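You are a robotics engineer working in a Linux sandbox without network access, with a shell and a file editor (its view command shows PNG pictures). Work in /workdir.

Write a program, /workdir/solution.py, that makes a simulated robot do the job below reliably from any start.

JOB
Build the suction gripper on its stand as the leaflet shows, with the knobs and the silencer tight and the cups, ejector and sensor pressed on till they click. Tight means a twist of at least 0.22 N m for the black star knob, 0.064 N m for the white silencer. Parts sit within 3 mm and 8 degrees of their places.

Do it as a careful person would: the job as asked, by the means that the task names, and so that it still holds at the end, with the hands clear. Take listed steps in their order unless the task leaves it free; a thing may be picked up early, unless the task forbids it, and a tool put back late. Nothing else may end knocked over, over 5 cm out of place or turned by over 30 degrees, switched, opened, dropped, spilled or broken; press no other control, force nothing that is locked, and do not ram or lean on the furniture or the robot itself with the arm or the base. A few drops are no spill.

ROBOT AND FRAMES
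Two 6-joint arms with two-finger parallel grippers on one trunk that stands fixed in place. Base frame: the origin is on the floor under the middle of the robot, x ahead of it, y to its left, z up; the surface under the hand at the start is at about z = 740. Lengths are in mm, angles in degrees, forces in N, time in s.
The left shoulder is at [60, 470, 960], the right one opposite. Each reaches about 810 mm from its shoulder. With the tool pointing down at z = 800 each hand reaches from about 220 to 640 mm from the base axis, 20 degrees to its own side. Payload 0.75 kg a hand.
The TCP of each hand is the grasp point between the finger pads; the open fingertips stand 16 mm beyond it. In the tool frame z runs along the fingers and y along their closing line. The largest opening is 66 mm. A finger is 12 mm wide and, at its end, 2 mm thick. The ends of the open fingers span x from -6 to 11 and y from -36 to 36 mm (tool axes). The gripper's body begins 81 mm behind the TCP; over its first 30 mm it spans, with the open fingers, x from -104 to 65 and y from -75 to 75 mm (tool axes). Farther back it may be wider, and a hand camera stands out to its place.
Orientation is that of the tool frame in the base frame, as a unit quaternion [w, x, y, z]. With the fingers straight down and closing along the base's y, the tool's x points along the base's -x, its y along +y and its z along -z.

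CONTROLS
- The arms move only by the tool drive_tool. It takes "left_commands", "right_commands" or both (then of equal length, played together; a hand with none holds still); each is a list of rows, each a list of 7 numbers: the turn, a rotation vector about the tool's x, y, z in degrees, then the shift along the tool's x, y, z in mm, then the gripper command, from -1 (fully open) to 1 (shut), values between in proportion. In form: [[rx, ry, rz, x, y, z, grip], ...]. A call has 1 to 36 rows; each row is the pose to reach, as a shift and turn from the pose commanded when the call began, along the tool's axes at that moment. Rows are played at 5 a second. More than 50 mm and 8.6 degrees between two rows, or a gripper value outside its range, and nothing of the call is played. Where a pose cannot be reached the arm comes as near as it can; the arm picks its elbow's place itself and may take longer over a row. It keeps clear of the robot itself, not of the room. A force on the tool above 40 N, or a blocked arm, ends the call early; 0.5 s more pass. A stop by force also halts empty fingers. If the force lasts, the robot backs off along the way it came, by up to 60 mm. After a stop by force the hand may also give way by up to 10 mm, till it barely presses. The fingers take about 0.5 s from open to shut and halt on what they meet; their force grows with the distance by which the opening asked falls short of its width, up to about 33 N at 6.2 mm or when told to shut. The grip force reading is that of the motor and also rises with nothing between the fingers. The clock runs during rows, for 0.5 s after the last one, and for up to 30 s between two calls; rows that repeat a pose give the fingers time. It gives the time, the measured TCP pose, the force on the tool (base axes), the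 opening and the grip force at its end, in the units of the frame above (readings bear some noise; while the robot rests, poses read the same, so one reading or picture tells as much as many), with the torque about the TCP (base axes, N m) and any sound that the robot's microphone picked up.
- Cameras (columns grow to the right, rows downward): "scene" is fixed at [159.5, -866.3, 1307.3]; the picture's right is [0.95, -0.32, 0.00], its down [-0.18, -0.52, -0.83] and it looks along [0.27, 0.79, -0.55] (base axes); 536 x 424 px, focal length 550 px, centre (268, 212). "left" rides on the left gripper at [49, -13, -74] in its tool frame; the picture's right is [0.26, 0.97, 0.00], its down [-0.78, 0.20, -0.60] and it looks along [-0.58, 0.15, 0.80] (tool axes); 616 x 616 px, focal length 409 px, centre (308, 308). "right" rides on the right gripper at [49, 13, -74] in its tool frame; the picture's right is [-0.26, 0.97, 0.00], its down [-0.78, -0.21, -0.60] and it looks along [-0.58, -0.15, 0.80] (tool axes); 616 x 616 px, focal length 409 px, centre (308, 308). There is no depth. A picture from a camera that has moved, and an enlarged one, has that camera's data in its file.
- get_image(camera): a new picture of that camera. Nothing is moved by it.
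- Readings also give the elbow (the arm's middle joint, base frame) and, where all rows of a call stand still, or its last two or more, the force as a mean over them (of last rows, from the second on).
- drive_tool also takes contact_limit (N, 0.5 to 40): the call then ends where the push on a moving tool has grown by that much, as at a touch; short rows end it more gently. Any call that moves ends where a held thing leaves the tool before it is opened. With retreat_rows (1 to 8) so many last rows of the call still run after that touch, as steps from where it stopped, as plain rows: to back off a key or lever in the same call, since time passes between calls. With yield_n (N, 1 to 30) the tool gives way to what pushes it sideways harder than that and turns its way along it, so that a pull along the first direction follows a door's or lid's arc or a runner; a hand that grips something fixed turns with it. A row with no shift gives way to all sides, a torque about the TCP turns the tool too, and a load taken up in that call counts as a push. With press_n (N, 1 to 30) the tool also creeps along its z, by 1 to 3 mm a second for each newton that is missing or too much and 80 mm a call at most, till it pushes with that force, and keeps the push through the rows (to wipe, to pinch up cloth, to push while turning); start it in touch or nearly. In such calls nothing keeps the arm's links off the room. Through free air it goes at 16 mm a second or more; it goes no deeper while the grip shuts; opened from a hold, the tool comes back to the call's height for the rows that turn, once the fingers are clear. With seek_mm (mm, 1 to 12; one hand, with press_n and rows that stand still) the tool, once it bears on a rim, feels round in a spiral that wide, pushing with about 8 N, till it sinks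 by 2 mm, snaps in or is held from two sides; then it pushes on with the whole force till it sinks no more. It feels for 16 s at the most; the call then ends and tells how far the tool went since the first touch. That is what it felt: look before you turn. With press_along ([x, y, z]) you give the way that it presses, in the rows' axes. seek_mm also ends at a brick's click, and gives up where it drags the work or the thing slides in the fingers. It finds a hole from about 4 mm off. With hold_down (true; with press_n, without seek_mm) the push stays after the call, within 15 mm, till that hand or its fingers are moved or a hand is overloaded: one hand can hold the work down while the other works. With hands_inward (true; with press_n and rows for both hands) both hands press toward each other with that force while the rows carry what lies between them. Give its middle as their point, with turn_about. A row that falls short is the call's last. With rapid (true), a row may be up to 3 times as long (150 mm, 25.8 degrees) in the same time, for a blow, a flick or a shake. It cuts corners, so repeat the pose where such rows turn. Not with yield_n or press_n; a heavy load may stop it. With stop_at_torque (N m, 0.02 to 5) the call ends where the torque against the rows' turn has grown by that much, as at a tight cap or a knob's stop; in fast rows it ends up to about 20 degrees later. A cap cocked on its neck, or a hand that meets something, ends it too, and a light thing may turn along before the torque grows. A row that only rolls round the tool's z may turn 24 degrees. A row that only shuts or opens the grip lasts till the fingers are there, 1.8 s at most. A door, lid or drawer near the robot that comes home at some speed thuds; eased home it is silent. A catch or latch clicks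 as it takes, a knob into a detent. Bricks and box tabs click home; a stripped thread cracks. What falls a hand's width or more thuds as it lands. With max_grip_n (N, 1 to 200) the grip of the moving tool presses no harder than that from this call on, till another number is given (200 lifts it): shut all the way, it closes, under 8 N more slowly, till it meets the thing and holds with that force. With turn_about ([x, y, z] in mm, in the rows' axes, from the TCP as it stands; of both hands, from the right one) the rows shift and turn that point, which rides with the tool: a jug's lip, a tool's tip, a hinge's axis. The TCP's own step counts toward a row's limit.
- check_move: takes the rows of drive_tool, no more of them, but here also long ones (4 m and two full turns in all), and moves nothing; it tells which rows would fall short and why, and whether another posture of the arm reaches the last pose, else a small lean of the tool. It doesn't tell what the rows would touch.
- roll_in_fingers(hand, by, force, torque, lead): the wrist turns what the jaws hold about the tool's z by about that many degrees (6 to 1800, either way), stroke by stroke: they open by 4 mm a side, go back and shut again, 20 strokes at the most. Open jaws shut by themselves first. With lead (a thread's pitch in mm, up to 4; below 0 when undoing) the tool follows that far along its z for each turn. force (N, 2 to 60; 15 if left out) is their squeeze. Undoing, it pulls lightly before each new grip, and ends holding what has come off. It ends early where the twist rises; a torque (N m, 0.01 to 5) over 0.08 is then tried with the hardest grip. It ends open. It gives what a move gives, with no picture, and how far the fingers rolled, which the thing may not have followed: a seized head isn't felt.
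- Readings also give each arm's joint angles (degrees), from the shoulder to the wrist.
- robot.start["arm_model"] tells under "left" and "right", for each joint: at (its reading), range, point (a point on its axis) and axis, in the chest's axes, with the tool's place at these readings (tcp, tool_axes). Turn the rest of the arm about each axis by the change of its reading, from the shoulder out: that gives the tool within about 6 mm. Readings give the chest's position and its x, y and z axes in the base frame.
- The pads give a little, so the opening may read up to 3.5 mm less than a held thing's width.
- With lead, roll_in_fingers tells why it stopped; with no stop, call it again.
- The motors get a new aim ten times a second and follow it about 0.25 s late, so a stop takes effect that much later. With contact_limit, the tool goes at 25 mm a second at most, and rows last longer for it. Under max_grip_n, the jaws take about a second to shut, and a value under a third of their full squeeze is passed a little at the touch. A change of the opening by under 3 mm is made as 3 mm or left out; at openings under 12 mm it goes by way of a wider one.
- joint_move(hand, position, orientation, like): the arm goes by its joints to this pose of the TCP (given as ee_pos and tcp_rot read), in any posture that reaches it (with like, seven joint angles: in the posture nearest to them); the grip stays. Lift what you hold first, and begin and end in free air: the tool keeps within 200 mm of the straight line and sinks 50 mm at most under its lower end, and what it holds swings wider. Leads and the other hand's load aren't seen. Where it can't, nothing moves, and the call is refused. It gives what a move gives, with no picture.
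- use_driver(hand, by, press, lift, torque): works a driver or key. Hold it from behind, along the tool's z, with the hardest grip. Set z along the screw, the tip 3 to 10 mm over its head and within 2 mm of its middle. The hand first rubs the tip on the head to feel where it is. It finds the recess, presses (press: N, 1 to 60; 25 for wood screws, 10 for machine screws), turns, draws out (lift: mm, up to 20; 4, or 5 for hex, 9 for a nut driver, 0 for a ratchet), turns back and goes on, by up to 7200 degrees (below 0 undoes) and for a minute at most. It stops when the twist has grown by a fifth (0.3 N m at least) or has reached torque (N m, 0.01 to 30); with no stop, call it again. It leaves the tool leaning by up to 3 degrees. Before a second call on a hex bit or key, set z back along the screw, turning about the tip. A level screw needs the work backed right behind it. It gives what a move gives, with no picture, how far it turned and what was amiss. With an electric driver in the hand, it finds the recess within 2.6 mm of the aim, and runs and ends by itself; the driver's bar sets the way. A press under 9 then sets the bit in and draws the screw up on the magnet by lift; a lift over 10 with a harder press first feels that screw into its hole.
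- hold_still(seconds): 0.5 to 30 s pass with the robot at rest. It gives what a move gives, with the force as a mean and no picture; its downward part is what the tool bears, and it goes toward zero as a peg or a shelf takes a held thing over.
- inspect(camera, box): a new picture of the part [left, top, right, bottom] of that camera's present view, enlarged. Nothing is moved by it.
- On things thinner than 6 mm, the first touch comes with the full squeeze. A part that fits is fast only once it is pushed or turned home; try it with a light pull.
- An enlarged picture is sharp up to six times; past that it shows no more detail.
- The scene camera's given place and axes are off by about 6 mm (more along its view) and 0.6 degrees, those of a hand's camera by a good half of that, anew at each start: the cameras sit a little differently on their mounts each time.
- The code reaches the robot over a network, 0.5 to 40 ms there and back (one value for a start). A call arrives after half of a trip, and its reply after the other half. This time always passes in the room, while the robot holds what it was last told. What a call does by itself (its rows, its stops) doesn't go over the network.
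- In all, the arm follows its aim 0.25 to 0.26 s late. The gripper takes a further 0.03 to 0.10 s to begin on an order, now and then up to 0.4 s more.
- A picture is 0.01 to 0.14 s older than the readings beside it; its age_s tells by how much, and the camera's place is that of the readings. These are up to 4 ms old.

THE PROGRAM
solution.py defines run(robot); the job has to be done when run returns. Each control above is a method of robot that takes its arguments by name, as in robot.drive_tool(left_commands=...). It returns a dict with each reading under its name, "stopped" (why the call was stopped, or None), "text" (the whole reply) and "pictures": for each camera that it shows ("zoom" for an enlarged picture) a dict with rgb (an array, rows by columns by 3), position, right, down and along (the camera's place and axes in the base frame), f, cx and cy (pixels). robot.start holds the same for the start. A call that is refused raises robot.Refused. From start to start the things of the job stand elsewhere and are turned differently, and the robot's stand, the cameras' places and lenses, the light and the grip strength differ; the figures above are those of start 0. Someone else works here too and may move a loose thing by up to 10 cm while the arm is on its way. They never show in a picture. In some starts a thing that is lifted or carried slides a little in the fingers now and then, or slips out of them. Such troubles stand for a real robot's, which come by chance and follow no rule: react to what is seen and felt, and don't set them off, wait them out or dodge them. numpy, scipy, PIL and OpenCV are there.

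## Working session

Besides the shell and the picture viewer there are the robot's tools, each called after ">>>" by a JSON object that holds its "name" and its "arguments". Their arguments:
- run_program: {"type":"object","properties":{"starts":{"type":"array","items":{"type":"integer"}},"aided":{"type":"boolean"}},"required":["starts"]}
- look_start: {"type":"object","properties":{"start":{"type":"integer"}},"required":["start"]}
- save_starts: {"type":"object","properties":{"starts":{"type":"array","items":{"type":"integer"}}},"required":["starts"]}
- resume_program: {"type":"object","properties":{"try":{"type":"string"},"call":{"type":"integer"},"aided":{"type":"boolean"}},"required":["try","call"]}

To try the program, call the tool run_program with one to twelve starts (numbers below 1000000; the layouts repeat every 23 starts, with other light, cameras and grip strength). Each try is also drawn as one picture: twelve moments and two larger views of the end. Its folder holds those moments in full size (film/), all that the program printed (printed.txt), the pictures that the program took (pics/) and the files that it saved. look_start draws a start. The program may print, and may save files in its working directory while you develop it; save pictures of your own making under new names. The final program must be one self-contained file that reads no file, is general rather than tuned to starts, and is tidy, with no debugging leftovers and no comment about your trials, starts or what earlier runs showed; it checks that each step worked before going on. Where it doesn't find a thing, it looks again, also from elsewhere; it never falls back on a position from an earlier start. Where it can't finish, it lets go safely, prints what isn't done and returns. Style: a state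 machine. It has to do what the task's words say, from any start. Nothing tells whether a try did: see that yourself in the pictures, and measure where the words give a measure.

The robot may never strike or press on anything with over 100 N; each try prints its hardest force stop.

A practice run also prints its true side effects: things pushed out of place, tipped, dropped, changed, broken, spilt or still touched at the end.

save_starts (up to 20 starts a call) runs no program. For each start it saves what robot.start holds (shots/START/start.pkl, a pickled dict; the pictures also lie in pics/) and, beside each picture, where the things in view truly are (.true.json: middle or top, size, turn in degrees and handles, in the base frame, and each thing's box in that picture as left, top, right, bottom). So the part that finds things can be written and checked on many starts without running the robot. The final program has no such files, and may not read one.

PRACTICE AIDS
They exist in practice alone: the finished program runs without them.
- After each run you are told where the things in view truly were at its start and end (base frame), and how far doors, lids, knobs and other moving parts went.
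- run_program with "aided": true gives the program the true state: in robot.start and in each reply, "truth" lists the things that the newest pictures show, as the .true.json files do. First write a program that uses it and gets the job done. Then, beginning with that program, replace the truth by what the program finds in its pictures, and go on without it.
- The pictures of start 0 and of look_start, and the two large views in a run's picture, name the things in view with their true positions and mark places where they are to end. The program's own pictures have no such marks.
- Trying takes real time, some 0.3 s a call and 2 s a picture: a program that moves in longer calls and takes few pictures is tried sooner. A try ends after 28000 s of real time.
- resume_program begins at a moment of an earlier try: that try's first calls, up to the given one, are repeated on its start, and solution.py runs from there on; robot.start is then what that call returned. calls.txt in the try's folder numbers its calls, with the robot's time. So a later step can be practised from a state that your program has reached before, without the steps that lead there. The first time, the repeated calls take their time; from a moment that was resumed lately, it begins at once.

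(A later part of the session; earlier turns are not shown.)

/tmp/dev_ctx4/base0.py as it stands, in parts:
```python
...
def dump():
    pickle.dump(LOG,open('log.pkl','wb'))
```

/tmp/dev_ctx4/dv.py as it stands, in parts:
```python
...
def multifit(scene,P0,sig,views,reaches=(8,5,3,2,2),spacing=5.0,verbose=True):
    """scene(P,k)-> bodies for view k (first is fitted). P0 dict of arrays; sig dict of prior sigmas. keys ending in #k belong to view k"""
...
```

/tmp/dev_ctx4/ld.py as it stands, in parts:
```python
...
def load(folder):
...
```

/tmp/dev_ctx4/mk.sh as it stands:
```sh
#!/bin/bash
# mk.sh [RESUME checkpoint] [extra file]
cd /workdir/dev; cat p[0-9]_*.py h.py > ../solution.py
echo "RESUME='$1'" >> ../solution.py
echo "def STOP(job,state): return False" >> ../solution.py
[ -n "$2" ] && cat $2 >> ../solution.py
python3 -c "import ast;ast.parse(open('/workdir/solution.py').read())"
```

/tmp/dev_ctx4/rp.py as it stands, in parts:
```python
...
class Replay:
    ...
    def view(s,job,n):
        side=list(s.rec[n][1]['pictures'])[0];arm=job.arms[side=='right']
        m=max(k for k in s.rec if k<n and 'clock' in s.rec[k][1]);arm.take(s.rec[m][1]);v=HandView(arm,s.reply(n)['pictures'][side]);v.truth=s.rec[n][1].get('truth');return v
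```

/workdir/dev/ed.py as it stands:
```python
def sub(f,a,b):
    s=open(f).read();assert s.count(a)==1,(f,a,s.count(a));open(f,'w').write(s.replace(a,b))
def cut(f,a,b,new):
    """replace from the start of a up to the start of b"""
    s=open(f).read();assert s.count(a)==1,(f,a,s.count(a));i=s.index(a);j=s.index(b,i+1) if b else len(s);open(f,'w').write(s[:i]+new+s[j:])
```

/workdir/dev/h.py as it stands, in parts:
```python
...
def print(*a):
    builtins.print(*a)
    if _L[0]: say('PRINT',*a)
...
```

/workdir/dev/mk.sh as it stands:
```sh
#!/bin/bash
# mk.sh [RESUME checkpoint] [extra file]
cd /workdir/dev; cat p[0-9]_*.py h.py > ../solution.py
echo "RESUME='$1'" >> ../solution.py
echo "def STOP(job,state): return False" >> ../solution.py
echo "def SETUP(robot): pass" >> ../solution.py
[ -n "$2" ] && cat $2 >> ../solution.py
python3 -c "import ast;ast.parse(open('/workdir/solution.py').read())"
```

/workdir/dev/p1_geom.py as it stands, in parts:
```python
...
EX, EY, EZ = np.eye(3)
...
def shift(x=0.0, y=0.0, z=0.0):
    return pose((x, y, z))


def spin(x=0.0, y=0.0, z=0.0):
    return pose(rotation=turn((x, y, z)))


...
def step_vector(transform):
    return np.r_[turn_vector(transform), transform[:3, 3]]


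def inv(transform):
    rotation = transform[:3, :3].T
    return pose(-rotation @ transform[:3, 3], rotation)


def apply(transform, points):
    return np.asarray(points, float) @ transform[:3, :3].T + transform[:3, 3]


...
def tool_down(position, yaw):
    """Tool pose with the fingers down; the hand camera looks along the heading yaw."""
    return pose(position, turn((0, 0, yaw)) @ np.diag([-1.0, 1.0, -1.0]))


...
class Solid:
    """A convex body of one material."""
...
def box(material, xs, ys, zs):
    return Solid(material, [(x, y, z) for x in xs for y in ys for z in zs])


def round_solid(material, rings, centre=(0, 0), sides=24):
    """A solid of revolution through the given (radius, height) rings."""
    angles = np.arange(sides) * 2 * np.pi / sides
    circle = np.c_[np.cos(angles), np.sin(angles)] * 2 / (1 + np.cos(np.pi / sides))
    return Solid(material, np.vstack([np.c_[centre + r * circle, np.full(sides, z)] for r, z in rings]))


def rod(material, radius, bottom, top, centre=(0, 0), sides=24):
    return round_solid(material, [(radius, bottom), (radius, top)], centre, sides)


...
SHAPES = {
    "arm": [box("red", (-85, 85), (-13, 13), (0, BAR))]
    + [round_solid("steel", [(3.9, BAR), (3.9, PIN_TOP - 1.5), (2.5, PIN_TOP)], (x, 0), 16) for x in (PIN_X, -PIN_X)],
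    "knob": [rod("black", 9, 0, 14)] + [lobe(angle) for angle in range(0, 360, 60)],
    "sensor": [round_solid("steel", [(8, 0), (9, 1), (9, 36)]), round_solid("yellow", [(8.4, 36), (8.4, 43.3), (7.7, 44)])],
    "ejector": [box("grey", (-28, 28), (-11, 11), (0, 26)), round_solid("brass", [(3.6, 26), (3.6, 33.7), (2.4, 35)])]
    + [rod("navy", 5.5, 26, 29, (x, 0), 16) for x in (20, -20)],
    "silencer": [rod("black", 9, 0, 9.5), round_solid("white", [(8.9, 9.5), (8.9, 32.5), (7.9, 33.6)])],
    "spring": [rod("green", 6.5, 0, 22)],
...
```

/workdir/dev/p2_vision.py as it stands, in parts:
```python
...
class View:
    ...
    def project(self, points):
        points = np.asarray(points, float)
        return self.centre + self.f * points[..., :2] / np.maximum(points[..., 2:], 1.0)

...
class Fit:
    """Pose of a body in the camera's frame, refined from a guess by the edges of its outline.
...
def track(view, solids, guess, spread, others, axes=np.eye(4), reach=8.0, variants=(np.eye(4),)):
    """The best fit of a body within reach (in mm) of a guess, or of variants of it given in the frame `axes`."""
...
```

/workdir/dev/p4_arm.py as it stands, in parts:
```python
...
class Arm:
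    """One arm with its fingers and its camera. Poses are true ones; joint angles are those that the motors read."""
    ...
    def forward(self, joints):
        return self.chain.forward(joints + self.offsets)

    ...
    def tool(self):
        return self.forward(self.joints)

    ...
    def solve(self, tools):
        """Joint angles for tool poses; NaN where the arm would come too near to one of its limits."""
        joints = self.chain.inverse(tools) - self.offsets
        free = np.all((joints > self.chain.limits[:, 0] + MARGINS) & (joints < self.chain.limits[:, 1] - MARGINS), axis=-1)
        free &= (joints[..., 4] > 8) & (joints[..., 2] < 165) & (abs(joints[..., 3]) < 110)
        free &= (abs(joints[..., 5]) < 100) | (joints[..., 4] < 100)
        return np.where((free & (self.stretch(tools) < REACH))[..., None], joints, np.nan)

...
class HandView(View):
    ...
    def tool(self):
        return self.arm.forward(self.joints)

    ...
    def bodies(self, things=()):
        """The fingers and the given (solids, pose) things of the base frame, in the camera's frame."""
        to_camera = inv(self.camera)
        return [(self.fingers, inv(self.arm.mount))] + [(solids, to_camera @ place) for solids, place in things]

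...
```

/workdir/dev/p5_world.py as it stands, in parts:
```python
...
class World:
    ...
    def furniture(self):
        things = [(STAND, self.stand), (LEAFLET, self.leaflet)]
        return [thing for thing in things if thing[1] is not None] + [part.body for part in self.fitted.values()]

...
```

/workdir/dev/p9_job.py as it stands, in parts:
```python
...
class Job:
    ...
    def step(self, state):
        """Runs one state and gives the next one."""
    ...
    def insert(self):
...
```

```bash
cd /workdir && sed -n '/^screw silencer/,$p' runs/031_start17/log.txt | grep -v 'sd \[' | cut -c1-230 | head -24; echo; sed -n '/^insert silencer/,/^verify/p' runs/031_start4/log.txt | grep -v 'sd \[' | cut -c1-210 | head -70
```

```text
screw silencer @203
  204 536s drive l left_co=7 rapid=True stop_at=0.1 p[449.9, 4.5, 843.0] F[-11.7, 12.4, 9.6] M[-0.08, -0.03, 0.1] w16.5 g30.8  
      bite 725 0.09 [-0.1 -0.8  5.8]
  205 537s drive l left_co=2 p[447.6, 6.8, 829.0] F[-8.12, 9.23, 2.2] M[0.15, 0.0, 0.03] w32.5 g0.0  
  206 538s drive l left_co=2 p[447.4, 6.7, 828.5] F[0.6, 0.3, -0.3] M[-0.07, -0.14, 0.12] w32.7 g0.5  
  207 541s drive l left_co=12 rapid=True p[444.7, 5.2, 831.1] F[-12.0, 16.6, 1.2] M[-0.12, 0.02, -0.1] w32.5 g0.2  
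  208 542s drive l left_co=2 max_gri=20 p[444.9, 4.5, 831.3] F[-7.47, 10.94, 0.7] M[-0.1, 0.06, -0.03] w16.0 g18.0  
  209 547s drive l left_co=12 rapid=True stop_at=0.1 p[451.7, 9.6, 829.8] F[-12.0, 13.9, 3.0] M[-0.04, -0.26, 0.1] w16.0 g18.4  
      bite 596 0.07 [ 1.6  4.2 -7.4]
  210 548s drive l left_co=2 p[451.8, 9.0, 828.8] F[-0.49, 2.27, 5.43] M[0.3, 0.2, 0.01] w31.9 g0.4  
  211 549s drive l left_co=2 p[450.5, 9.3, 828.6] F[11.7, -10.5, 3.0] M[0.14, 0.16, 0.05] w31.9 g0.1  
  212 551s drive l left_co=12 rapid=True p[448.7, 7.5, 827.6] F[10.7, -11.9, 3.7] M[0.32, -0.01, -0.58] w42.0 g19.9 stopped in row 10 (left hand): the arm was blocked; the commanded pose is now the measured one 
      PRINT silencer, screw: the hand is blocked
recover silencer @212
release silencer @212
  213 552s drive l left_co=2 p[448.6, 7.3, 827.5] F[10.69, -12.98, 3.64] M[0.36, 0.01, -0.61] w41.6 g18.7  
  214 554s drive l left_co=9 p[448.0, 6.3, 859.3] F[0.7, -0.4, 1.5] M[-0.07, -0.01, -0.05] w26.2 g0.0 stopped in row 6 (left hand): the held thing left the tool; the commanded pose is now the measured one 
verify silencer @214
  215 pic l
      drift [ 0.4 -0.2  0.  -1.1 -0.1  0.2]
      base [-0.   0.  -0.1 -0.3  1.2  0.1]
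      VERIFY [-0.2 -0.4 -0.1 -0.9  0.2  2.3]
  216 557s drive l left_co=12 p[438.2, 37.0, 937.4] F[11.21, -13.88, 1.3] M[0.08, 0.04, 0.11] w26.2 g0.0  
  217 pic l

insert silencer @205
  206 557s drive l left_co=7 p[351.2, 154.7, 847.4] F[1.81, -1.94, 8.5] M[0.28, 0.16, -0.05] w16.5 g33.3  
  207 pic l
      in hand [-0.2 -0.4  0.   0.8  0.1 -0.5]
      drift [-0.1 -0.  -0.  -0.3  0.1  0.4]
      base [ 0.   0.   0.1 -0.1  0.2  0.2]
      OFFSET [-0.1  0.   3.2] [ 0.4 -0.3 -0. ]
screw silencer @207
  208 561s drive l left_co=8 rapid=True stop_at=0.1 p[349.5, 154.2, 846.9] F[3.5, -5.3, 2.8] M[0.28, 0.24, 0.19] w16.5 g33.0  
  209 562s drive l left_co=4 rapid=True stop_at=0.1 p[349.6, 155.2, 846.7] F[1.8, -3.6, 3.0] M[0.22, 0.14, 0.11] w16.5 g32.9  
      bite 573 0.11 [-1.8  0.4  2.4]
  210 563s drive l left_co=2 p[350.7, 154.3, 846.7] F[1.42, -2.54, 0.64] M[0.01, 0.1, 0.08] w32.4 g0.2  
  211 564s drive l left_co=1 p[349.7, 154.8, 847.7] F[-4.7, 4.9, 1.1] M[-0.03, -0.13, -0.13] w32.4 g0.0  
  212 566s drive l left_co=9 rapid=True p[349.9, 154.5, 849.0] F[-5.5, 6.2, 0.4] M[-0.08, 0.01, -0.09] w32.4 g0.2  
  213 569s drive l left_co=9 rapid=True p[351.3, 153.1, 849.0] F[-1.5, 1.3, 1.5] M[-0.01, -0.01, -0.07] w32.4 g0.1  
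  214 570s drive l left_co=1 rapid=True p[351.3, 153.1, 849.0] F[-1.51, 1.44, 0.81] M[0.0, -0.07, -0.13] w32.4 g0.0  
  215 571s drive l left_co=2 max_gri=20 p[351.7, 153.5, 849.0] F[-2.18, 2.36, 0.37] M[-0.04, -0.19, -0.07] w16.8 g18.9  
  216 574s drive l left_co=9 rapid=True stop_at=0.1 p[350.0, 155.7, 848.5] F[-2.6, 3.2, 3.0] M[0.0, 0.04, 0.09] w16.8 g18.7  
  217 577s drive l left_co=9 rapid=True stop_at=0.1 p[351.8, 154.7, 848.1] F[-3.5, 4.4, 0.1] M[-0.03, -0.11, 0.07] w16.8 g18.2  
  218 578s drive l left_co=1 rapid=True stop_at=0.1 p[351.8, 154.7, 848.1] F[-5.13, 5.04, -0.22] M[-0.05, -0.14, 0.09] w16.8 g18.4  
      bite 230 0.09 [ 0.4 -0.2  3.9]
  219 579s drive l left_co=2 p[352.6, 153.4, 848.2] F[-0.42, -0.13, 0.05] M[0.01, 0.04, 0.16] w31.8 g0.0  
  220 579s drive l left_co=1 p[351.7, 153.8, 848.1] F[-1.9, 2.3, -0.9] M[-0.01, -0.11, 0.05] w31.8 g0.0  
  221 582s drive l left_co=9 rapid=True p[351.6, 154.3, 848.2] F[-1.2, 0.8, 0.0] M[-0.02, -0.01, -0.09] w31.8 g0.1  
  222 584s drive l left_co=9 rapid=True p[351.7, 154.5, 848.2] F[-2.6, 2.7, 1.5] M[-0.06, -0.03, -0.09] w31.8 g0.1  
  223 585s drive l left_co=1 rapid=True p[351.7, 154.5, 848.3] F[-3.46, 3.66, 0.19] M[-0.07, -0.07, -0.09] w31.8 g0.0  
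  224 586s drive l left_co=2 max_gri=20 p[352.2, 153.6, 848.3] F[-1.01, 1.1, 0.48] M[-0.07, 0.0, 0.06] w16.8 g18.1  
  225 589s drive l left_co=9 rapid=True stop_at=0.1 p[350.1, 156.7, 847.6] F[-1.2, 1.4, 6.2] M[0.16, 0.13, 0.08] w16.8 g18.2  
  226 590s drive l left_co=4 rapid=True stop_at=0.1 p[351.8, 156.7, 847.4] F[-2.5, 2.1, 2.7] M[0.11, 0.16, 0.13] w16.8 g18.9  
      bite 0 0.13 [0.3 1.8 3.2]
  227 592s drive l left_co=5 rapid=True p[352.7, 156.3, 847.4] F[1.4, 0.4, 2.4] M[0.14, 0.26, 0.16] w16.8 g18.5  
      bite -24 0.16 [1.3 1.4 3.1]
  228 593s drive l left_co=5 rapid=True p[353.3, 155.6, 847.5] F[0.8, -0.8, 0.0] M[0.11, 0.22, 0.14] w16.8 g18.2  
      bite -48 0.14 [1.9 0.7 3.2]
  229 595s drive l left_co=5 rapid=True p[353.2, 155.3, 847.4] F[0.2, -0.1, 1.4] M[0.14, 0.14, 0.13] w16.8 g18.3  
      bite -72 0.13 [1.8 0.4 3.1]
  230 596s drive l left_co=5 rapid=True p[352.9, 154.7, 847.4] F[-1.5, 1.5, 0.5] M[0.11, 0.06, 0.12] w16.8 g18.0  
      bite -96 0.12 [ 1.5 -0.1  3.1]
  231 598s drive l left_co=2 p[352.8, 155.2, 847.4] F[-0.97, 1.05, 0.1] M[-0.11, 0.0, 0.14] w31.8 g0.1  
  232 598s drive l left_co=1 p[352.5, 154.1, 847.4] F[1.4, 0.5, 0.6] M[-0.02, 0.0, -0.06] w31.8 g0.0  
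  233 601s drive l left_co=9 rapid=True p[352.0, 154.8, 847.4] F[-0.5, 3.0, 0.6] M[0.0, -0.06, -0.11] w31.8 g0.1  
  234 603s drive l left_co=9 rapid=True p[352.6, 154.0, 847.3] F[1.0, -0.5, 0.3] M[0.01, -0.05, -0.11] w31.8 g0.1  
  235 605s drive l left_co=2 max_gri=20 p[352.1, 154.2, 847.3] F[-0.11, 0.62, 0.18] M[-0.19, -0.03, 0.0] w16.8 g17.9  
  236 606s drive l left_co=5 rapid=True p[351.4, 154.1, 847.4] F[-1.9, 2.2, -0.3] M[-0.05, -0.07, 0.1] w16.8 g18.4  
      bite -120 0.10 [-0.  -0.8  3.2]
  237 608s drive l left_co=5 rapid=True p[350.8, 154.2, 847.1] F[-0.6, -0.3, 1.1] M[0.1, 0.11, 0.15] w16.8 g18.2  
      bite -144 0.15 [-0.6 -0.7  2.9]
  238 609s drive l left_co=5 rapid=True p[350.1, 154.4, 847.0] F[-1.9, 1.3, 0.2] M[0.11, 0.08, 0.1] w16.8 g17.8  
      bite -168 0.10 [-1.3 -0.5  2.8]
  239 611s drive l left_co=5 rapid=True p[349.8, 154.9, 846.9] F[-1.5, 1.0, 2.2] M[0.09, -0.07, 0.09] w16.8 g18.3  
      bite -192 0.09 [-1.7 -0.   2.7]
  240 612s drive l left_co=5 rapid=True p[349.4, 155.6, 846.9] F[-1.1, 0.3, 1.0] M[0.15, -0.04, 0.14] w16.8 g18.6  
      bite -216 0.14 [-2.1  0.7  2.7]
  241 614s drive l left_co=5 rapid=True p[349.8, 156.3, 846.9] F[-5.8, 5.4, 0.9] M[0.07, -0.13, 0.13] w16.8 g18.3  
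      bite -240 0.13 [-1.7  1.4  2.7]
  242 616s drive l left_co=5 rapid=True p[350.2, 156.8, 846.8] F[-2.7, 1.2, 2.3] M[0.29, 0.11, 0.12] w16.8 g18.1  
      bite -264 0.12 [-1.3  1.9  2.6]
  243 617s drive l left_co=5 rapid=True p[350.6, 157.2, 846.6] F[-1.4, 2.2, 1.4] M[0.21, 0.08, 0.23] w16.8 g18.4  
      bite -288 0.23 [-0.9  2.3  2.4]
  244 618s drive l left_co=2 p[352.0, 155.5, 846.7] F[-1.03, 1.0, 0.63] M[0.05, 0.02, 0.07] w31.8 g0.1  
  245 619s drive l left_co=1 p[352.2, 155.4, 846.8] F[-0.1, 0.2, 0.0] M[0.03, 0.12, -0.02] w31.8 g0.0  
  246 621s drive l left_co=9 rapid=True p[352.5, 154.7, 846.9] F[2.0, -1.4, -0.1] M[0.06, -0.01, -0.12] w31.8 g0.1  
  247 622s drive l left_co=2 rapid=True p[352.2, 154.9, 846.9] F[0.4, -0.4, 0.0] M[0.01, 0.05, -0.08] w31.8 g0.0  
  248 624s drive l left_co=2 max_gri=20 p[351.9, 153.9, 847.0] F[-0.35, 0.45, 0.14] M[-0.18, -0.05, 0.04] w16.8 g18.5  
  249 625s drive l left_co=5 rapid=True p[350.8, 152.6, 847.0] F[-1.5, 0.5, 0.7] M[0.12, -0.04, 0.2] w16.5 g18.6  
      bite -312 0.20 [-0.6 -2.3  2.8]
  250 627s drive l left_co=5 rapid=True p[348.8, 150.4, 847.4] F[-0.2, -2.5, 0.0] M[-0.11, -0.09, 0.22] w15.3 g19.6  heard: pop
      bite -336 0.22 [-2.6 -4.5  3.2]
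  251 629s drive l left_co=5 rapid=True p[347.9, 148.7, 849.3] F[-1.9, -1.2, 1.0] M[-0.07, -0.03, 0.03] w0.0 g26.1 stopped in row 5 (left hand): the held thing left the tool; the commanded pose is now the measu
      bite -360 0.03 [-3.5 -6.1  5.1]
```

```bash
cd /workdir && f(){ sed -n "/$2/,/$3/p" runs/031_start$1/log.txt | grep -v 'sd \[' | cut -c1-${4:-170} | head -${5:-20}; echo; }; f 8 '^grasp silencer @16' '^recover' ; f 6 '^grasp sensor @4' '^recover'; f 4 '^grasp silencer @14' '^recover'; f 2 '^approach ejector @88' '^recover' 220
```

```text
grasp silencer @165
      move left lean 52 w 18 [32.0, 32.0] pad [ 2.5  0.  11.5] cost 5.17 seated False at [ 296.8 -189.8  748.4]
  166 463s drive l left_co=13 p[268.0, -193.4, 792.8] F[-1.18, 3.88, 3.03] M[0.21, 0.04, 0.01] w32.0 g0.0  
  167 pic l
      moved [ 0.1  0.  -0.2 -0.5  1.1  0.6]
  168 465s drive l left_co=9 p[269.2, -190.7, 784.6] F[-2.53, 12.99, 3.48] M[0.17, 0.08, 0.07] w32.0 g0.0  
  169 467s drive l left_co=9 p[266.5, -190.0, 783.5] F[-4.03, 15.85, 3.54] M[0.07, -0.02, 0.06] w32.0 g0.1  
  170 470s drive l left_co=9 p[267.7, -189.7, 784.0] F[-3.35, 15.79, 3.44] M[0.17, 0.02, 0.08] w32.0 g0.2  
  171 470s drive l left_co=7 p[267.4, -190.3, 783.4] F[-3.5, 15.7, 3.4] M[0.1, 0.01, 0.07] w32.0 g0.1  left hand out of reach, approached as far as the arm can: row 1 (ro
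  172 471s drive l left_co=3 p[267.4, -190.5, 783.5] F[-4.2, 16.1, 3.0] M[0.04, 0.01, 0.06] w32.0 g0.0  left hand out of reach, approached as far as the arm can: row 1 (r
  173 472s drive l left_co=3 p[267.3, -190.6, 783.6] F[-4.0, 14.8, 3.3] M[0.09, 0.0, 0.08] w32.0 g0.0  left hand out of reach, approached as far as the arm can: row 1 (ro
      PRINT silencer, grasp: the fingers do not get down to the part
recover silencer @173


grasp silencer @144
      move right lean -42 w 33.60 [np.float64(47.6), np.float64(47.6)] pad [ 2.5  0.  11.5] cost 10.84 seated False at [445.9 -24.9 749.9]
  145 404s drive r right_c=14 p[453.6, -9.0, 792.2] F[-11.99, -12.74, 1.56] M[0.07, 0.07, 0.08] w48.0 g0.0  
  146 pic r
      moved [-0.   0.   0.3  1.2  1.4 -0.4]
  147 407s drive r right_c=9 p[457.7, -6.5, 809.8] F[-22.94, -25.88, 9.11] M[0.05, -0.05, -0.03] w48.0 g0.0 stopped in row 9 (right hand): the force on the tool passed it
      PRINT silencer, grasp: the hand does not settle over the part
recover silencer @147

approach ejector @88
  89 255s drive r right_c=29 p[287.4, -465.3, 1076.5] F[5.62, 0.7, 3.0] M[-0.07, -0.14, 0.0] w26.4 g0.1  
  90 262s drive l left_co=36 p[594.6, 274.5, 832.5] F[7.4, -0.2, 0.1] M[-0.07, 0.02, 0.07] w66.0 g0.0 stopped in row 36 (left hand): the force on the tool passed its limit at 40 N (the readings are from after the stop); 
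  91 pic l
      PRINT ejector, approach: the part is not where it was
recover ejector @91
```

```bash
cd /workdir && sed -n '46,62p' <(grep -v 'sd \[' runs/031_start6/log.txt | sed -n '/^approach sensor @46/,$p' | cut -c1-260 | cat - /dev/null) >/dev/null; grep -v 'sd \[' runs/031_start6/log.txt | sed -n '/^approach sensor @46/,$p' | cut -c1-200 | head -16; grep '  171 ' runs/031_start8/log.txt | cut -c120-520; grep '  147 ' runs/031_start4/log.txt | cut -c120-520;  grep '  90 ' runs/031_start2/log.txt | cut -c120-620; cd dev; cat > /tmp/t.py <<'E'
import sys;sys.path.insert(0,'/workdir/dev')
from rp import *
for run,ns,side in(('031_start8',(166,168,169),'left'),('031_start4',(145,147),'right'),('031_start2',(87,90),'left'),('031_start6',(51,53,54),'right')):
    R=Replay(run)
    for n in ns:
        r=R.rec[n][1]
        if 'clock' in r: print(run,n,r[side+'_joint angles'],r[side+'_elbow'],r[side+'_ee_pos'])
E
python3 /tmp/t.py
```

```text
approach sensor @46
  47 170s drive l left_co=13 p[288.4, 465.7, 1080.7] F[5.49, -1.23, 4.19] M[0.06, 0.12, 0.05] w66.0 g0.1  
  48 178s drive r right_c=36 p[224.3, -104.4, 863.7] F[-2.4, -3.9, 1.3] M[0.05, 0.04, -0.07] w66.0 g0.0  
  49 180s drive r right_c=8 p[216.4, -99.6, 858.4] F[-0.88, -4.51, 1.59] M[-0.02, 0.02, 0.01] w66.0 g0.0  
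  50 pic r
      moved [-0.   0.   0.  -0.  -0.   0.1]
grasp sensor @50
      move right lean 90 w 18 [32.0, 32.0] pad [ 2.5  0.  11.5] cost 8.86 seated False at [210.6 -93.8 749.5]
  51 186s drive r right_c=12 p[214.5, -97.4, 851.1] F[0.2, -0.3, 3.0] M[-0.06, -0.03, -0.07] w32.0 g0.1  right hand out of reach, approached as far as the arm can: row 1 (row 1: the arm would meet the
  52 pic r
      moved [ 0.  -0.   0.1 -0.2  0.   0.2]
  53 188s drive r right_c=9 p[221.3, -94.7, 802.1] F[0.6, 1.5, 3.6] M[-0.09, -0.02, 0.1] w32.0 g0.1  right hand out of reach, approached as far as the arm can: row 4 (row 4: the arm would meet the rob
  54 189s drive r right_c=9 p[219.2, -94.9, 802.4] F[1.0, 0.6, 2.6] M[-0.1, -0.01, 0.13] w32.0 g0.0  right hand out of reach, approached as far as the arm can: row 4 (row 4: the arm would meet the rob
  55 191s drive r right_c=9 p[218.7, -96.4, 805.4] F[2.0, 0.8, 2.9] M[-0.14, 0.0, 0.11] w32.0 g0.0  right hand out of reach, approached as far as the arm can: row 5 (row 5: the arm would meet the robo
  56 192s drive r right_c=9 p[218.5, -96.3, 806.3] F[-0.4, 0.1, 2.2] M[-0.1, -0.01, 0.09] w32.0 g0.1  right hand out of reach, approached as far as the arm can: row 5 (row 5: the arm would meet the ro
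  57 194s drive r right_c=9 p[218.8, -94.0, 808.8] F[1.0, 0.6, 2.4] M[-0.11, -0.01, 0.11] w32.0 g0.1  right hand out of reach, approached as far as the arm can: row 4 (row 4: the arm would meet the ro
 reach, approached as far as the arm can: row 1 (row 1: the arm would meet the robot's body; short by 5.0 mm and 0.0 degrees)
row 9 (right hand): the force on the tool passed its limit at 40 N (the readings are from after the stop); the commanded pose is now the measured one 
 (left hand): the force on the tool passed its limit at 40 N (the readings are from after the stop); the commanded pose is now the measured one 
031_start8 166 [75.8, 61.0, 0.0, 50.1, -21.5, 31.8, 24.1] [132.1, 187.8, 1053.1] [268.0, -193.4, 792.8]
031_start8 168 [75.7, 61.6, 0.0, 50.4, -22.0, 31.6, 25.0] [132.0, 187.2, 1050.1] [269.2, -190.7, 784.6]
031_start8 169 [75.9, 61.2, 0.0, 51.5, -22.7, 30.8, 25.7] [130.9, 186.9, 1052.0] [266.5, -190.0, 783.5]
031_start4 145 [47.7, 66.0, 0.0, 31.0, 5.5, 80.2, 51.8] [261.1, -249.0, 1028.0] [453.6, -9.0, 792.2]
031_start4 147 [47.7, 65.8, 0.0, 28.0, 5.3, 82.4, 51.6] [260.9, -250.0, 1028.0] [457.7, -6.5, 809.8]
031_start2 87 [0.5, -25.5, 0.0, 110.9, -1.4, 91.7, 3.5] [-14.9, 470.9, 1256.0] [294.0, 473.1, 1081.3]
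031_start2 90 [9.3, 67.5, 0.0, 26.8, 32.6, 98.0, 68.9] [356.1, 421.9, 1020.1] [594.6, 274.5, 832.5]
031_start6 51 [67.8, 19.1, 0.0, 106.2, -0.7, 53.6, -14.2] [118.2, -327.1, 1224.1] [214.5, -97.4, 851.1]
031_start6 53 [67.2, 25.3, 0.0, 107.6, -1.4, 45.2, -14.5] [130.0, -302.0, 1205.9] [221.3, -94.7, 802.1]
031_start6 54 [67.2, 25.0, 0.0, 108.0, -0.6, 44.9, -16.1] [130.1, -303.1, 1206.9] [219.2, -94.9, 802.4]
```

```bash
cd /workdir && grep -E ' pic |^[a-z]' runs/031_start2/log.txt | sed -n '/approach ejector @88/,$p' | tr '\n' ' ' | cut -c1-600; python3 dev/vn.py 031_start2 s=320 91:150,50,450,350 100:150,50,450,350 116:150,50,450,350 118:130,30,470,370 && python3 -c "
from PIL import Image
a=Image.open('/workdir/m.png');b=Image.open('/workdir/shots/6/pics/000_scene.png').convert('RGB');c=Image.open('/workdir/start0/pics/000_scene.png').convert('RGB')
m=Image.new('RGB',(1280,320+424));m.paste(a,(0,0));m.paste(b,(0,320));m.paste(c,(540,320));m.save('/workdir/m.png')"
```

```text
approach ejector @88   91 pic l recover ejector @91 look_round ejector @93   96 pic l   98 pic l choose ejector @98 approach ejector @98   100 pic l recover ejector @100 look_round ejector @102   104 pic l   106 pic l choose ejector @106 approach ejector @106   108 pic l recover ejector @108 look_round ejector @110   112 pic l   114 pic l choose ejector @114 approach ejector @114   116 pic l grasp ejector @116   118 pic l align ejector @125   128 pic l set_down ejector @128 recover ejector @134 align ejector @135   138 pic l set_down ejector @138 recover ejector @142 align ejector @143   145 p
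```

View /workdir/m.png

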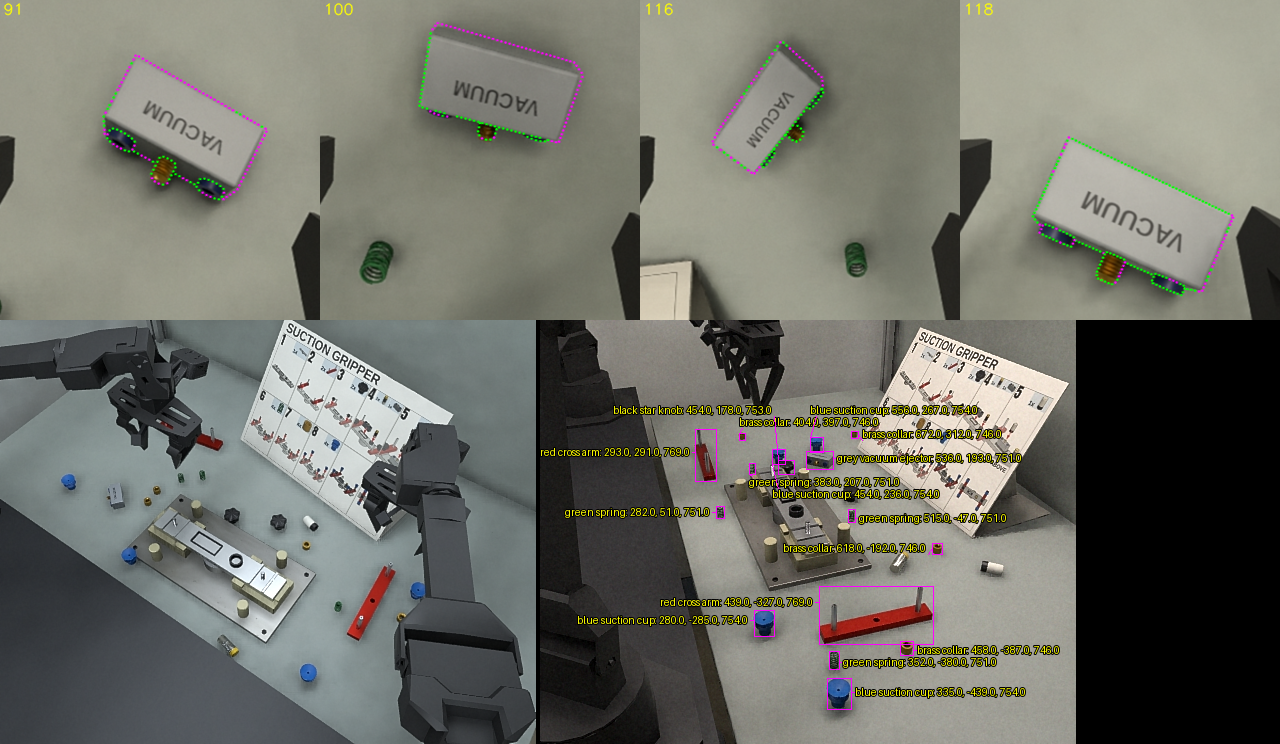

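```bash
cd /workdir/dev && cat t32.py; sed -n '/def multifit/,/^def /p' dv.py; cd ..; for s in 1 4 8 17; do grep -E -B1 '^      (part|load|seated) sup' runs/031_start$s/log.txt | grep -E 'pic|sup' | awk '/pic/{n=$1} /sup/{printf "%s:%s%d ", n, substr($1,1,1), $3*100}'; echo; done
```

```text
from rp import *
V=[];PL=[]
for run,n in (('025',86),('025',88),('026',177),('026',179),('026',173)):
    R=Replay(run);job=R.job(n);v=R.view(job,n);V.append((v,job))
    if n==173: pl=R.job(174).world.fitted['left star knob'].place;pl=shift(1.6,0,0.2)@pl
    else: pl=R.job(n+1).part.place
    PL.append(pl)
def knob(p,q):
    r0,a,rb,zb,zb2,zt2,rt,zt=p;out=[rod("black",q[0],0,zb)]
    for middle in range(0,360,60):
        rim=[(turn((0,0,middle+an))[:2,0],r0+a*np.cos(np.radians(6*an))) for an in (-30,-13,-6,0,6,13,30)]
        out.append(Solid("black",[(*w*(r-l),z) for w,r in rim for l,z in ((rb+1,zb),(rb,zb2),(0,zt2),(rt,zt))]+[(0,0,zb),(0,0,zt)]))
    return out
def scene(P,k):
    v,job=V[k];return [(knob(P['p'],P['q']),inv(v.camera)@PL[k]@step(P[f'x#{k}']))]+v.bodies(job.world.furniture())
for p0 in ([16.85,1.5,1,13,14,22.3,3.8,26],[16,1.5,0,14,15,24,1.5,26]):
    P={'p':p0,'q':[9]};sig={'p':[1,.5,1,1.5,1.5,1.5,1.5,0.2],'q':0.3}
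    for k in range(len(V)): P[f'x#{k}']=np.zeros(6);sig[f'x#{k}']=[.4,.4,8,3,3,1.0]
    out=multifit(scene,P,sig,[v for v,_ in V],reaches=(8,6,4,3,2,2),spacing=3)
    Q=out[0] if isinstance(out,tuple) else out
    print(Q)
ims=[]
for k,(v,_) in enumerate(V):
    b=scene(Q,k);im=draw(v,b,scale=2);c=np.int32(v.project(apply(b[0][1],[0,0,15]))*2);im=np.pad(im,((200,200),(200,200),(0,0)));ims.append(im[c[1]+50:c[1]+350,c[0]+50:c[0]+350])
sheet(ims,cols=5)
def multifit(scene,P0,sig,views,reaches=(8,5,3,2,2),spacing=5.0,verbose=True):
    """scene(P,k)-> bodies for view k (first is fitted). P0 dict of arrays; sig dict of prior sigmas. keys ending in #k belong to view k"""
    keys=list(sig);P={k:np.array(v,float) for k,v in P0.items()}
    sizes=[P[k].size for k in keys];off=np.r_[0,np.cumsum(sizes)]
    x0=np.concatenate([P[k].ravel() for k in keys]);s=np.concatenate([np.broadcast_to(sig[k],P[k].shape).ravel() for k in keys])
    def un(x):
        Q=dict(P)
        for i,k in enumerate(keys): Q[k]=x[off[i]:off[i+1]].reshape(P[k].shape)
        return Q
    owner=np.concatenate([np.full(n,int(k.split('#')[1]) if '#' in k else -1) for k,n in zip(keys,sizes)])
    x=x0.copy()
    def pix(Q,k,src):
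        so,pl=scene(Q,k)[0]
        allc=np.vstack([t.corners for t in so]);o=np.r_[0,np.cumsum([len(t.corners) for t in so])][src[:,0].astype(int)]
        X=allc[o+src[:,1].astype(int)]*(1-src[:,3:])+allc[o+src[:,2].astype(int)]*src[:,3:]
        return views[k].project(apply(pl,X))
    for reach in reaches:
        M=[]
        Q=un(x)
        for k,v in enumerate(views):
            b=scene(Q,k);pts,n,c=v.outline(b,spacing)
            if len(pts)<5: M.append(None);continue
            u=v.project(apply(b[0][1],pts));o,cl=v.edges(u,n,c,reach);M.append((v.sources.copy(),n,(u*n).sum(1)+o,cl))
        ks=[k for k in range(len(views)) if M[k] is not None]
        def res(x,only=None):
            Q=un(x);return {k:M[k][2]-(pix(Q,k,M[k][0])*M[k][1]).sum(1) for k in ks if only is None or only<0 or only==k}
        r0=res(x);J={k:np.zeros((len(r0[k]),len(x))) for k in ks}
        for i in range(len(x)):
            d=np.zeros(len(x));d[i]=1e-2
            for k,r in res(x+d,owner[i]).items(): J[k][:,i]=(r0[k]-r)/1e-2
        J=np.vstack([J[k] for k in ks]);r=np.concatenate([r0[k] for k in ks]);cl=np.concatenate([M[k][3] for k in ks]);dx=np.zeros(len(x))
        for sc in np.geomspace(max(reach/2,.6),max(reach/6,.6),8):
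            m=r-J@dx;w=cl/(1+(m/sc)**2)**2/(1+sc**2)
            H=(J.T*w)@J+np.diag(1/s**2);dx=np.linalg.solve(H,J.T@(w*r)-(x-x0)/s**2)
        x=x+dx;m=r-J@dx
        if verbose: print('reach',reach,'n',len(r),'good',np.mean((abs(m)<1.3)&(cl>.3)).round(2),'med',np.median(abs(m)).round(2))
    return un(x),un(np.sqrt(np.diag(np.linalg.inv(H))))
MOUNT={'left':pose((48.4,-13,-74),turn((-31.12,-24.0,72.5))),'right':pose((48.4,13,-73.8),turn((-25.63,-33.37,100.87)))}
50:p72 52:p74 61:l78 66:p95 68:p97 70:p89 76:l86 83:l87 85:l90 87:l87 89:l87 89:s89 99:p63 101:p78 101:l64 101:l64 114:p84 116:p74 118:p75 118:l66 118:l66 134:p67 136:p82 138:p70 146:l81 150:l75 152:l80 154:l85 154:s86 
47:p96 49:p88 59:l97 67:p97 71:p99 73:p90 79:l93 83:l91 85:l87 85:s89 96:p84 98:p83 98:l74 98:l74 115:p75 117:p78 119:p69 126:l76 131:l75 133:l79 133:s82 144:p97 146:p96 151:p95 153:p96 161:l92 168:p91 172:p90 174:p90 182:l83 190:p85 192:p76 194:p91 194:l70 194:l70 205:l79 207:l76 207:s8 207:s8 207:s2 207:s0 295:p51 
44:p97 47:p71 55:l85 63:p72 65:p98 67:p90 73:l91 76:l86 78:l83 78:s84 89:p86 91:p85 100:l79 107:p75 109:p75 111:p72 122:l76 125:l79 127:l79 129:l76 129:s89 142:p100 144:p89 151:l85 159:p97 165:p95 167:p96 177:p95 179:p96 189:p93 191:p92 203:p93 205:p100 
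45:p85 47:p97 56:l100 63:p97 66:p91 68:p80 75:l88 80:l92 82:l91 82:s92 94:p82 96:p81 106:l80 113:p70 115:p72 117:p74 127:l81 131:l80 133:l87 133:s89 143:p100 145:p91 145:l22 145:l22 162:p100 164:p76 166:p92 175:l75 182:p69 184:p96 186:p92 186:l62 186:l62 186:l65 186:l65 186:l64 186:l64 186:l69 186:l69 186:s54 186:s77 
```

```bash
cd /workdir && python3 dev/vn.py 031_start2 s=430 118r:170,130,440,400 100r:230,40,420,230 && cp m.png /tmp/a.png && python3 dev/vn.py 031_start17 s=430 200r:200,130,450,380 && python3 -c "
from PIL import Image
m=Image.new('RGB',(1290,430));m.paste(Image.open('/tmp/a.png'),(0,0));m.paste(Image.open('/workdir/m.png'),(860,0));m.save('/workdir/m.png')"
```

```text
Traceback (most recent call last):
  File "/workdir/dev/vn.py", line 16, in <module>
    n,_,b=a.partition(':');raw=n.endswith('r');n=int(n.rstrip('r'));im=pic(n);x0,y0,x1,y1=map(int,b.split(',')) if b else (0,0,616,616)
                                                                       ~~~^^^
  File "/workdir/dev/vn.py", line 11, in pic
    return np.array(Image.open(fs[[c for c,k in have].index(n)]).convert('RGB'))
                                  ~~~~~~~~~~~~~~~~~~~~~~~~~^^^
ValueError: 200 is not in list
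```

```bash
cd /workdir/dev && cat > t37.py <<'E'
from rp import *
kind=sys.argv[1];V=[]
for d in sorted(glob.glob('/workdir/runs/031_start*')):
    R=Replay(d)
    for f in sorted(glob.glob(d+'/ck_*.pkl')):
        n,st=os.path.basename(f)[3:-4].split('_',1);n=int(n)
        if st not in('grasp','insert','set_down'): continue
        job=R.job(n,st)
        if job.part.kind!=kind: continue
        if st=='grasp': n=min(k for k in R.rec if k>n and R.rec[k][0]=='get_image')
        v=R.view(job,n);pl=job.part.place if st=='grasp' else v.tool@v.arm.load.place
        fit=track(v,SHAPES[kind],inv(v.camera)@pl,[1,1,2,2,2,2],v.bodies(job.world.furniture()),reach=3.0)
        if fit.support>0.5: V.append((v,v.bodies(job.world.furniture()),fit.place,st))
V=V[::len(V)//14+1];print(len(V))
def ejector(p):
    a,b,h,c,rs,hs,cs,rp,hp,xp,cb=p
    body=Solid("grey",[(sx*(a-dx),sy*(b-dy),z) for sx in(1,-1) for sy in(1,-1) for dx,dy,z in((cb,cb,0),(c,0,cb),(0,c,cb),(c,0,h-cb),(0,c,h-cb),(cb,cb,h))])
    return [body,round_solid("brass",[(rs,h),(rs,hs-cs),(rs-cs,hs)])]+[rod("navy",rp,h,hp,(x,0),16) for x in(xp,-xp)]
def silencer(p):
    r0,r1,h1,h,c,cb=p
    return [round_solid("black",[(r0-cb,0),(r0,cb),(r0,h1)]),round_solid("white",[(r1,h1),(r1,h-c),(r1-c,h)])]
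def sensor(p):
    r0,r1,h1,h,c,cb=p
    return [round_solid("steel",[(r0-cb,0),(r0,cb),(r0,h1)]),round_solid("yellow",[(r1,h1),(r1,h-c),(r1-c,h)])]
P={'p':{'ejector':[28,11,26,.8,3.6,35,1.2,5.5,29,20,.8],'silencer':[9,8.9,9.5,33.6,1,.3],'sensor':[9,8.4,36,44,.7,1]}[kind]}
sig={'p':{'ejector':[.1,.3,.5,1,.5,.5,.5,.7,1,1,1],'silencer':[.15,.5,1,1,1,.5],'sensor':[.15,.5,1,.7,1,1]}[kind]}
def scene(P,k): v,o,pl,_=V[k];return [(globals()[kind](np.maximum(P['p'],.02)),pl@step(P[f'x#{k}']))]+o
for k in range(len(V)): P[f'x#{k}']=np.zeros(6);sig[f'x#{k}']=[1,1,1,1.5,1.5,1.5]
Q,S=multifit(scene,P,sig,[v[0] for v in V],reaches=(5,4,3,2,2),spacing=3,verbose=False);print(Q['p'],S['p'])
ims=[]
for k,(v,o,pl,st) in enumerate(V):
    b=scene(Q,k);f=Fit(v,b[0][0],b[0][1],[1]*6,o,(3,2));f0=Fit(v,SHAPES[kind],pl,[1]*6,o,(3,2));builtins.print(f'{st[0]}{f0.support*100:.0f}>{f.support*100:.0f}',end=' ')
    if k%3==0 and len(ims)<4:
        im=cv2.resize(v.rgb,None,fx=2,fy=2,interpolation=cv2.INTER_CUBIC)
        for u,g in zip(v.project(apply(f.place,f.marks[0])),f.marks[3]): cv2.circle(im,tuple(np.int32((u*2+.5)*16)),12,(0,255,0) if g else (255,0,255),-1,cv2.LINE_AA,4)
        c=np.int32(v.project(apply(b[0][1],[0,0,17]))*2);im=np.pad(im,((200,200),(200,200),(0,0)));ims.append(im[c[1]+40:c[1]+360,c[0]+40:c[0]+360])
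Image.fromarray(np.hstack(ims)).save(f'/tmp/{kind}.png');print()
E
(python3 t37.py ejector > /tmp/a.txt 2>&1 & (python3 t37.py silencer; python3 t37.py sensor) > /tmp/b.txt 2>&1; wait); cat /tmp/a.txt /tmp/b.txt; python3 -c "
from PIL import Image
m=Image.new('RGB',(1280,960))
for i,k in enumerate(('ejector','silencer','sensor')): m.paste(Image.open(f'/tmp/{k}.png'),(0,320*i))
m.save('/workdir/m.png')"
```

```text
10
[28.03 10.97 26.31  0.56  3.7  35.29  1.15  5.49 29.22 20.12  0.92] [0.08 0.05 0.09 0.16 0.04 0.13 0.14 0.02 0.09 0.07 0.09]
s67>78 s67>75 i75>89 s79>86 i80>84 g79>79 g67>79 g80>79 g71>82 g84>86 
9
[ 9.02  8.91  9.73 34.    1.41  0.34] [0.05 0.04 0.1  0.2  0.21 0.17]
g91>94 s77>77 i65>65 g97>98 g91>91 g95>96 g87>87 g97>97 g92>90 
12
[ 9.01  8.42 36.09 44.04  0.53  1.22] [0.04 0.04 0.2  0.22 0.19 0.27]
g67>72 g90>89 g98>95 g80>79 g88>89 g91>95 g88>87 g90>90 g96>95 g87>88 g72>80 g88>93 
```

View /workdir/m.png

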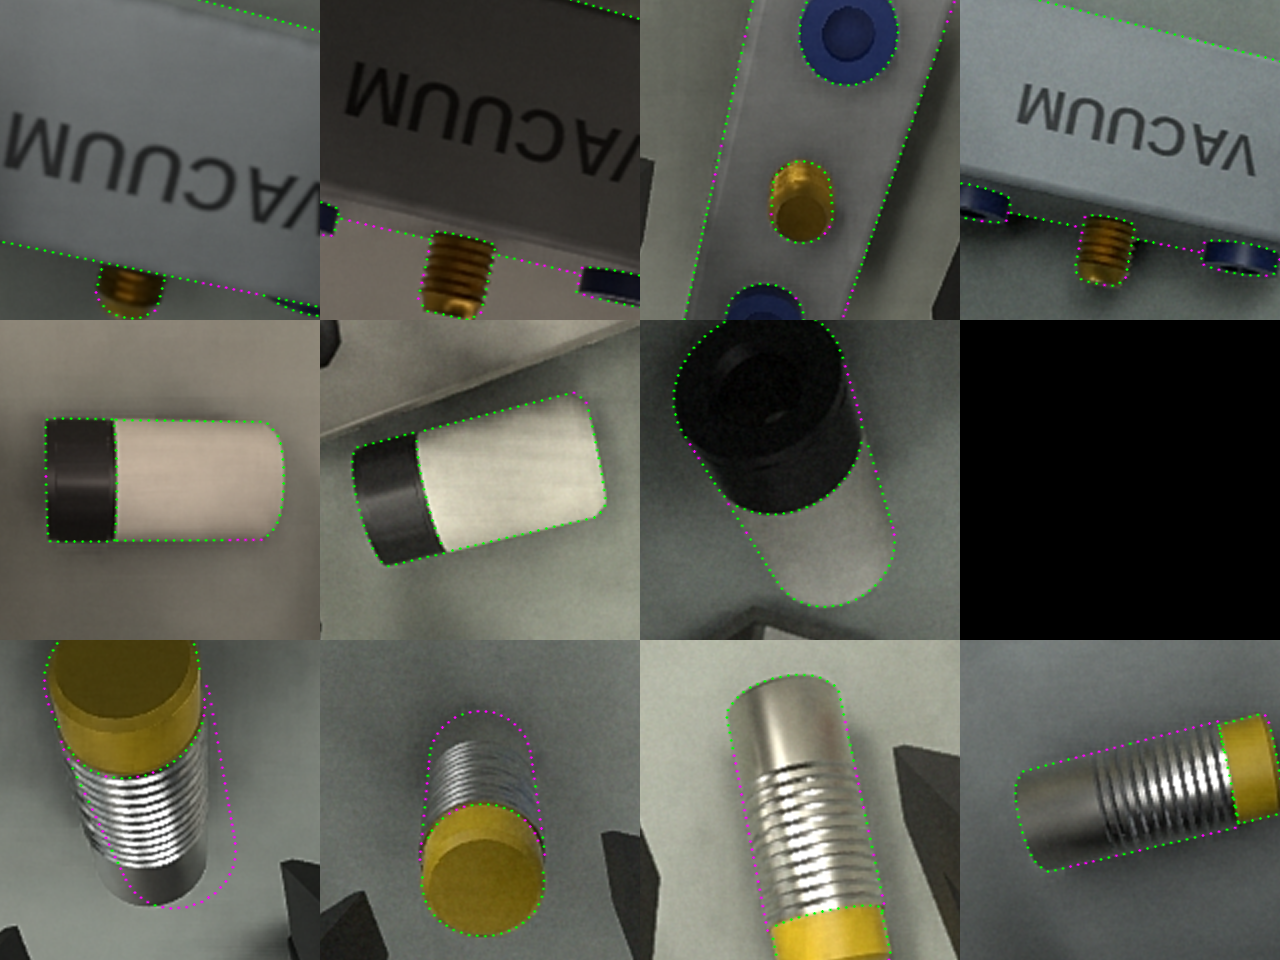

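```bash
cd /workdir/dev && python3 - <<'E'
from ed import *
sub('p1_geom.py','''[box("grey", (-28, 28), (-11, 11), (0, 26)), round_solid("brass", [(3.6, 26), (3.6, 33.7), (2.4, 35)])]''','''[chamfered("grey", 28, 11, 26, 0.8), round_solid("brass", [(3.7, 26), (3.7, 33.9), (2.5, 35)])]''')
sub('p1_geom.py','''[rod("black", 9, 0, 9.5), round_solid("white", [(8.9, 9.5), (8.9, 32.5), (7.9, 33.6)])]''','''[rod("black", 9, 0, 9.7), round_solid("white", [(8.9, 9.7), (8.9, 32.6), (7.5, 34)])]''')
sub('p1_geom.py','''def round_solid(''','''def chamfered(material, half_length, half_width, height, chamfer):
    extents = np.array([half_length, half_width, height / 2]) - chamfer * (1 - np.eye(3))
    return Solid(material, np.vstack([extents * signs for signs in itertools.product((1, -1), repeat=3)]) + height / 2 * EZ)


def round_solid(''')
E
cat > x6.py <<'E'
import re
def run(robot):
    out=[];rng=np.random.default_rng(0)
    a=Arm(robot,'right');T0=a.chain.forward(a.joints);n=0
    def probe(T):
        pre=shift(x=60,z=120)@T
        if np.isnan(a.solve(pre)[0]): pre=shift(z=60)@T
        rows=[[*map(float,step_vector(inv(T0)@X)),-1.0] for X in (pre,T)]
        return robot.check_move(right_commands=rows)['text']
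    while len(out)<700:
        far=rng.random()<0.45
        p=np.array([rng.uniform(200,420),rng.uniform(-50,300),rng.uniform(750,950)]) if far else np.array([rng.uniform(160,300),rng.uniform(-600,50),rng.uniform(750,950)])
        T=tool_down(p,rng.uniform(-180,180))@spin(y=rng.uniform(-45,45))
        j=a.solve(T)
        if np.isnan(j[0]) or abs(j[5]-j[0]*0)>170: continue
        out.append((T,j,probe(T)))
    pickle.dump(out,open('probe.pkl','wb'))
    for T,j,t in out[:3]: builtins.print(t[:300])
E
./mk.sh "" x6.py
```

```text
(no output)
```

>>> {"name": "run_program", "arguments": {"starts": [0], "aided": true}}

```text
start 0: the program ran to its end; ended at 7 s after 700 calls; force stops 0; side effects: none; picture: runs/032_start0/film.png
truly, at the start (base frame, mm): green spring middle [282.0, 51.0, 751.0], turned 8.0 degrees; red cross arm middle [293.0, 291.0, 769.0], turned 178.0 degrees; red cross arm middle [439.0, -327.0, 769.0], turned 88.0 degrees; green spring middle [383.0, 207.0, 751.0], turned 109.0 degrees; green spring middle [352.0, -380.0, 751.0], turned -180.0 degrees; brass collar middle [672.0, 312.0, 746.0], turned -124.0 degrees; brass collar middle [404.0, 397.0, 746.0], turned -12.0 degrees; brass collar middle [458.0, -387.0, 746.0], turned -145.0 degrees; green spring middle [515.0, -47.0, 751.0], turned -8.0 degrees; brass collar middle [618.0, -192.0, 746.0], turned 17.0 degrees; blue suction cup middle [454.0, 236.0, 754.0], turned -178.0 degrees; blue suction cup middle [556.0, 267.0, 754.0], turned 123.0 degrees; black star knob middle [454.0, 178.0, 753.0], turned 115.0 degrees; blue suction cup middle [335.0, -439.0, 754.0], turned 33.0 degrees; blue suction cup middle [280.0, -285.0, 754.0], turned 65.0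 degrees; grey vacuum ejector middle [536.0, 193.0, 751.0], turned -45.0 degrees
truly, at the end (base frame, mm): green spring middle [282.0, 51.0, 751.0], turned 8.0 degrees; red cross arm middle [293.0, 291.0, 769.0], turned 178.0 degrees; red cross arm middle [439.0, -327.0, 769.0], turned 88.0 degrees; green spring middle [383.0, 207.0, 751.0], turned 109.0 degrees; green spring middle [352.0, -380.0, 751.0], turned -180.0 degrees; brass collar middle [672.0, 312.0, 746.0], turned -124.0 degrees; brass collar middle [404.0, 397.0, 746.0], turned -12.0 degrees; brass collar middle [458.0, -387.0, 746.0], turned -145.0 degrees; green spring middle [515.0, -47.0, 751.0], turned -8.0 degrees; brass collar middle [618.0, -192.0, 746.0], turned 17.0 degrees; blue suction cup middle [454.0, 236.0, 754.0], turned -178.0 degrees; blue suction cup middle [556.0, 267.0, 754.0], turned 123.0 degrees; black star knob middle [454.0, 178.0, 753.0], turned 115.0 degrees; blue suction cup middle [335.0, -439.0, 754.0], turned 33.0 degrees; blue suction cup middle [280.0, -285.0, 754.0], turned 65.0 degrees; grey vacuum ejector middle [536.0, 193.0, 751.0], turned -45.0 degrees
every row is in reach
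right hand would fall short: row 2 (row 2: the arm would meet the robot's body; short by 70.0 mm and 0.0 degrees; no clear posture reaches the last pose from here)
every row is in reach
```

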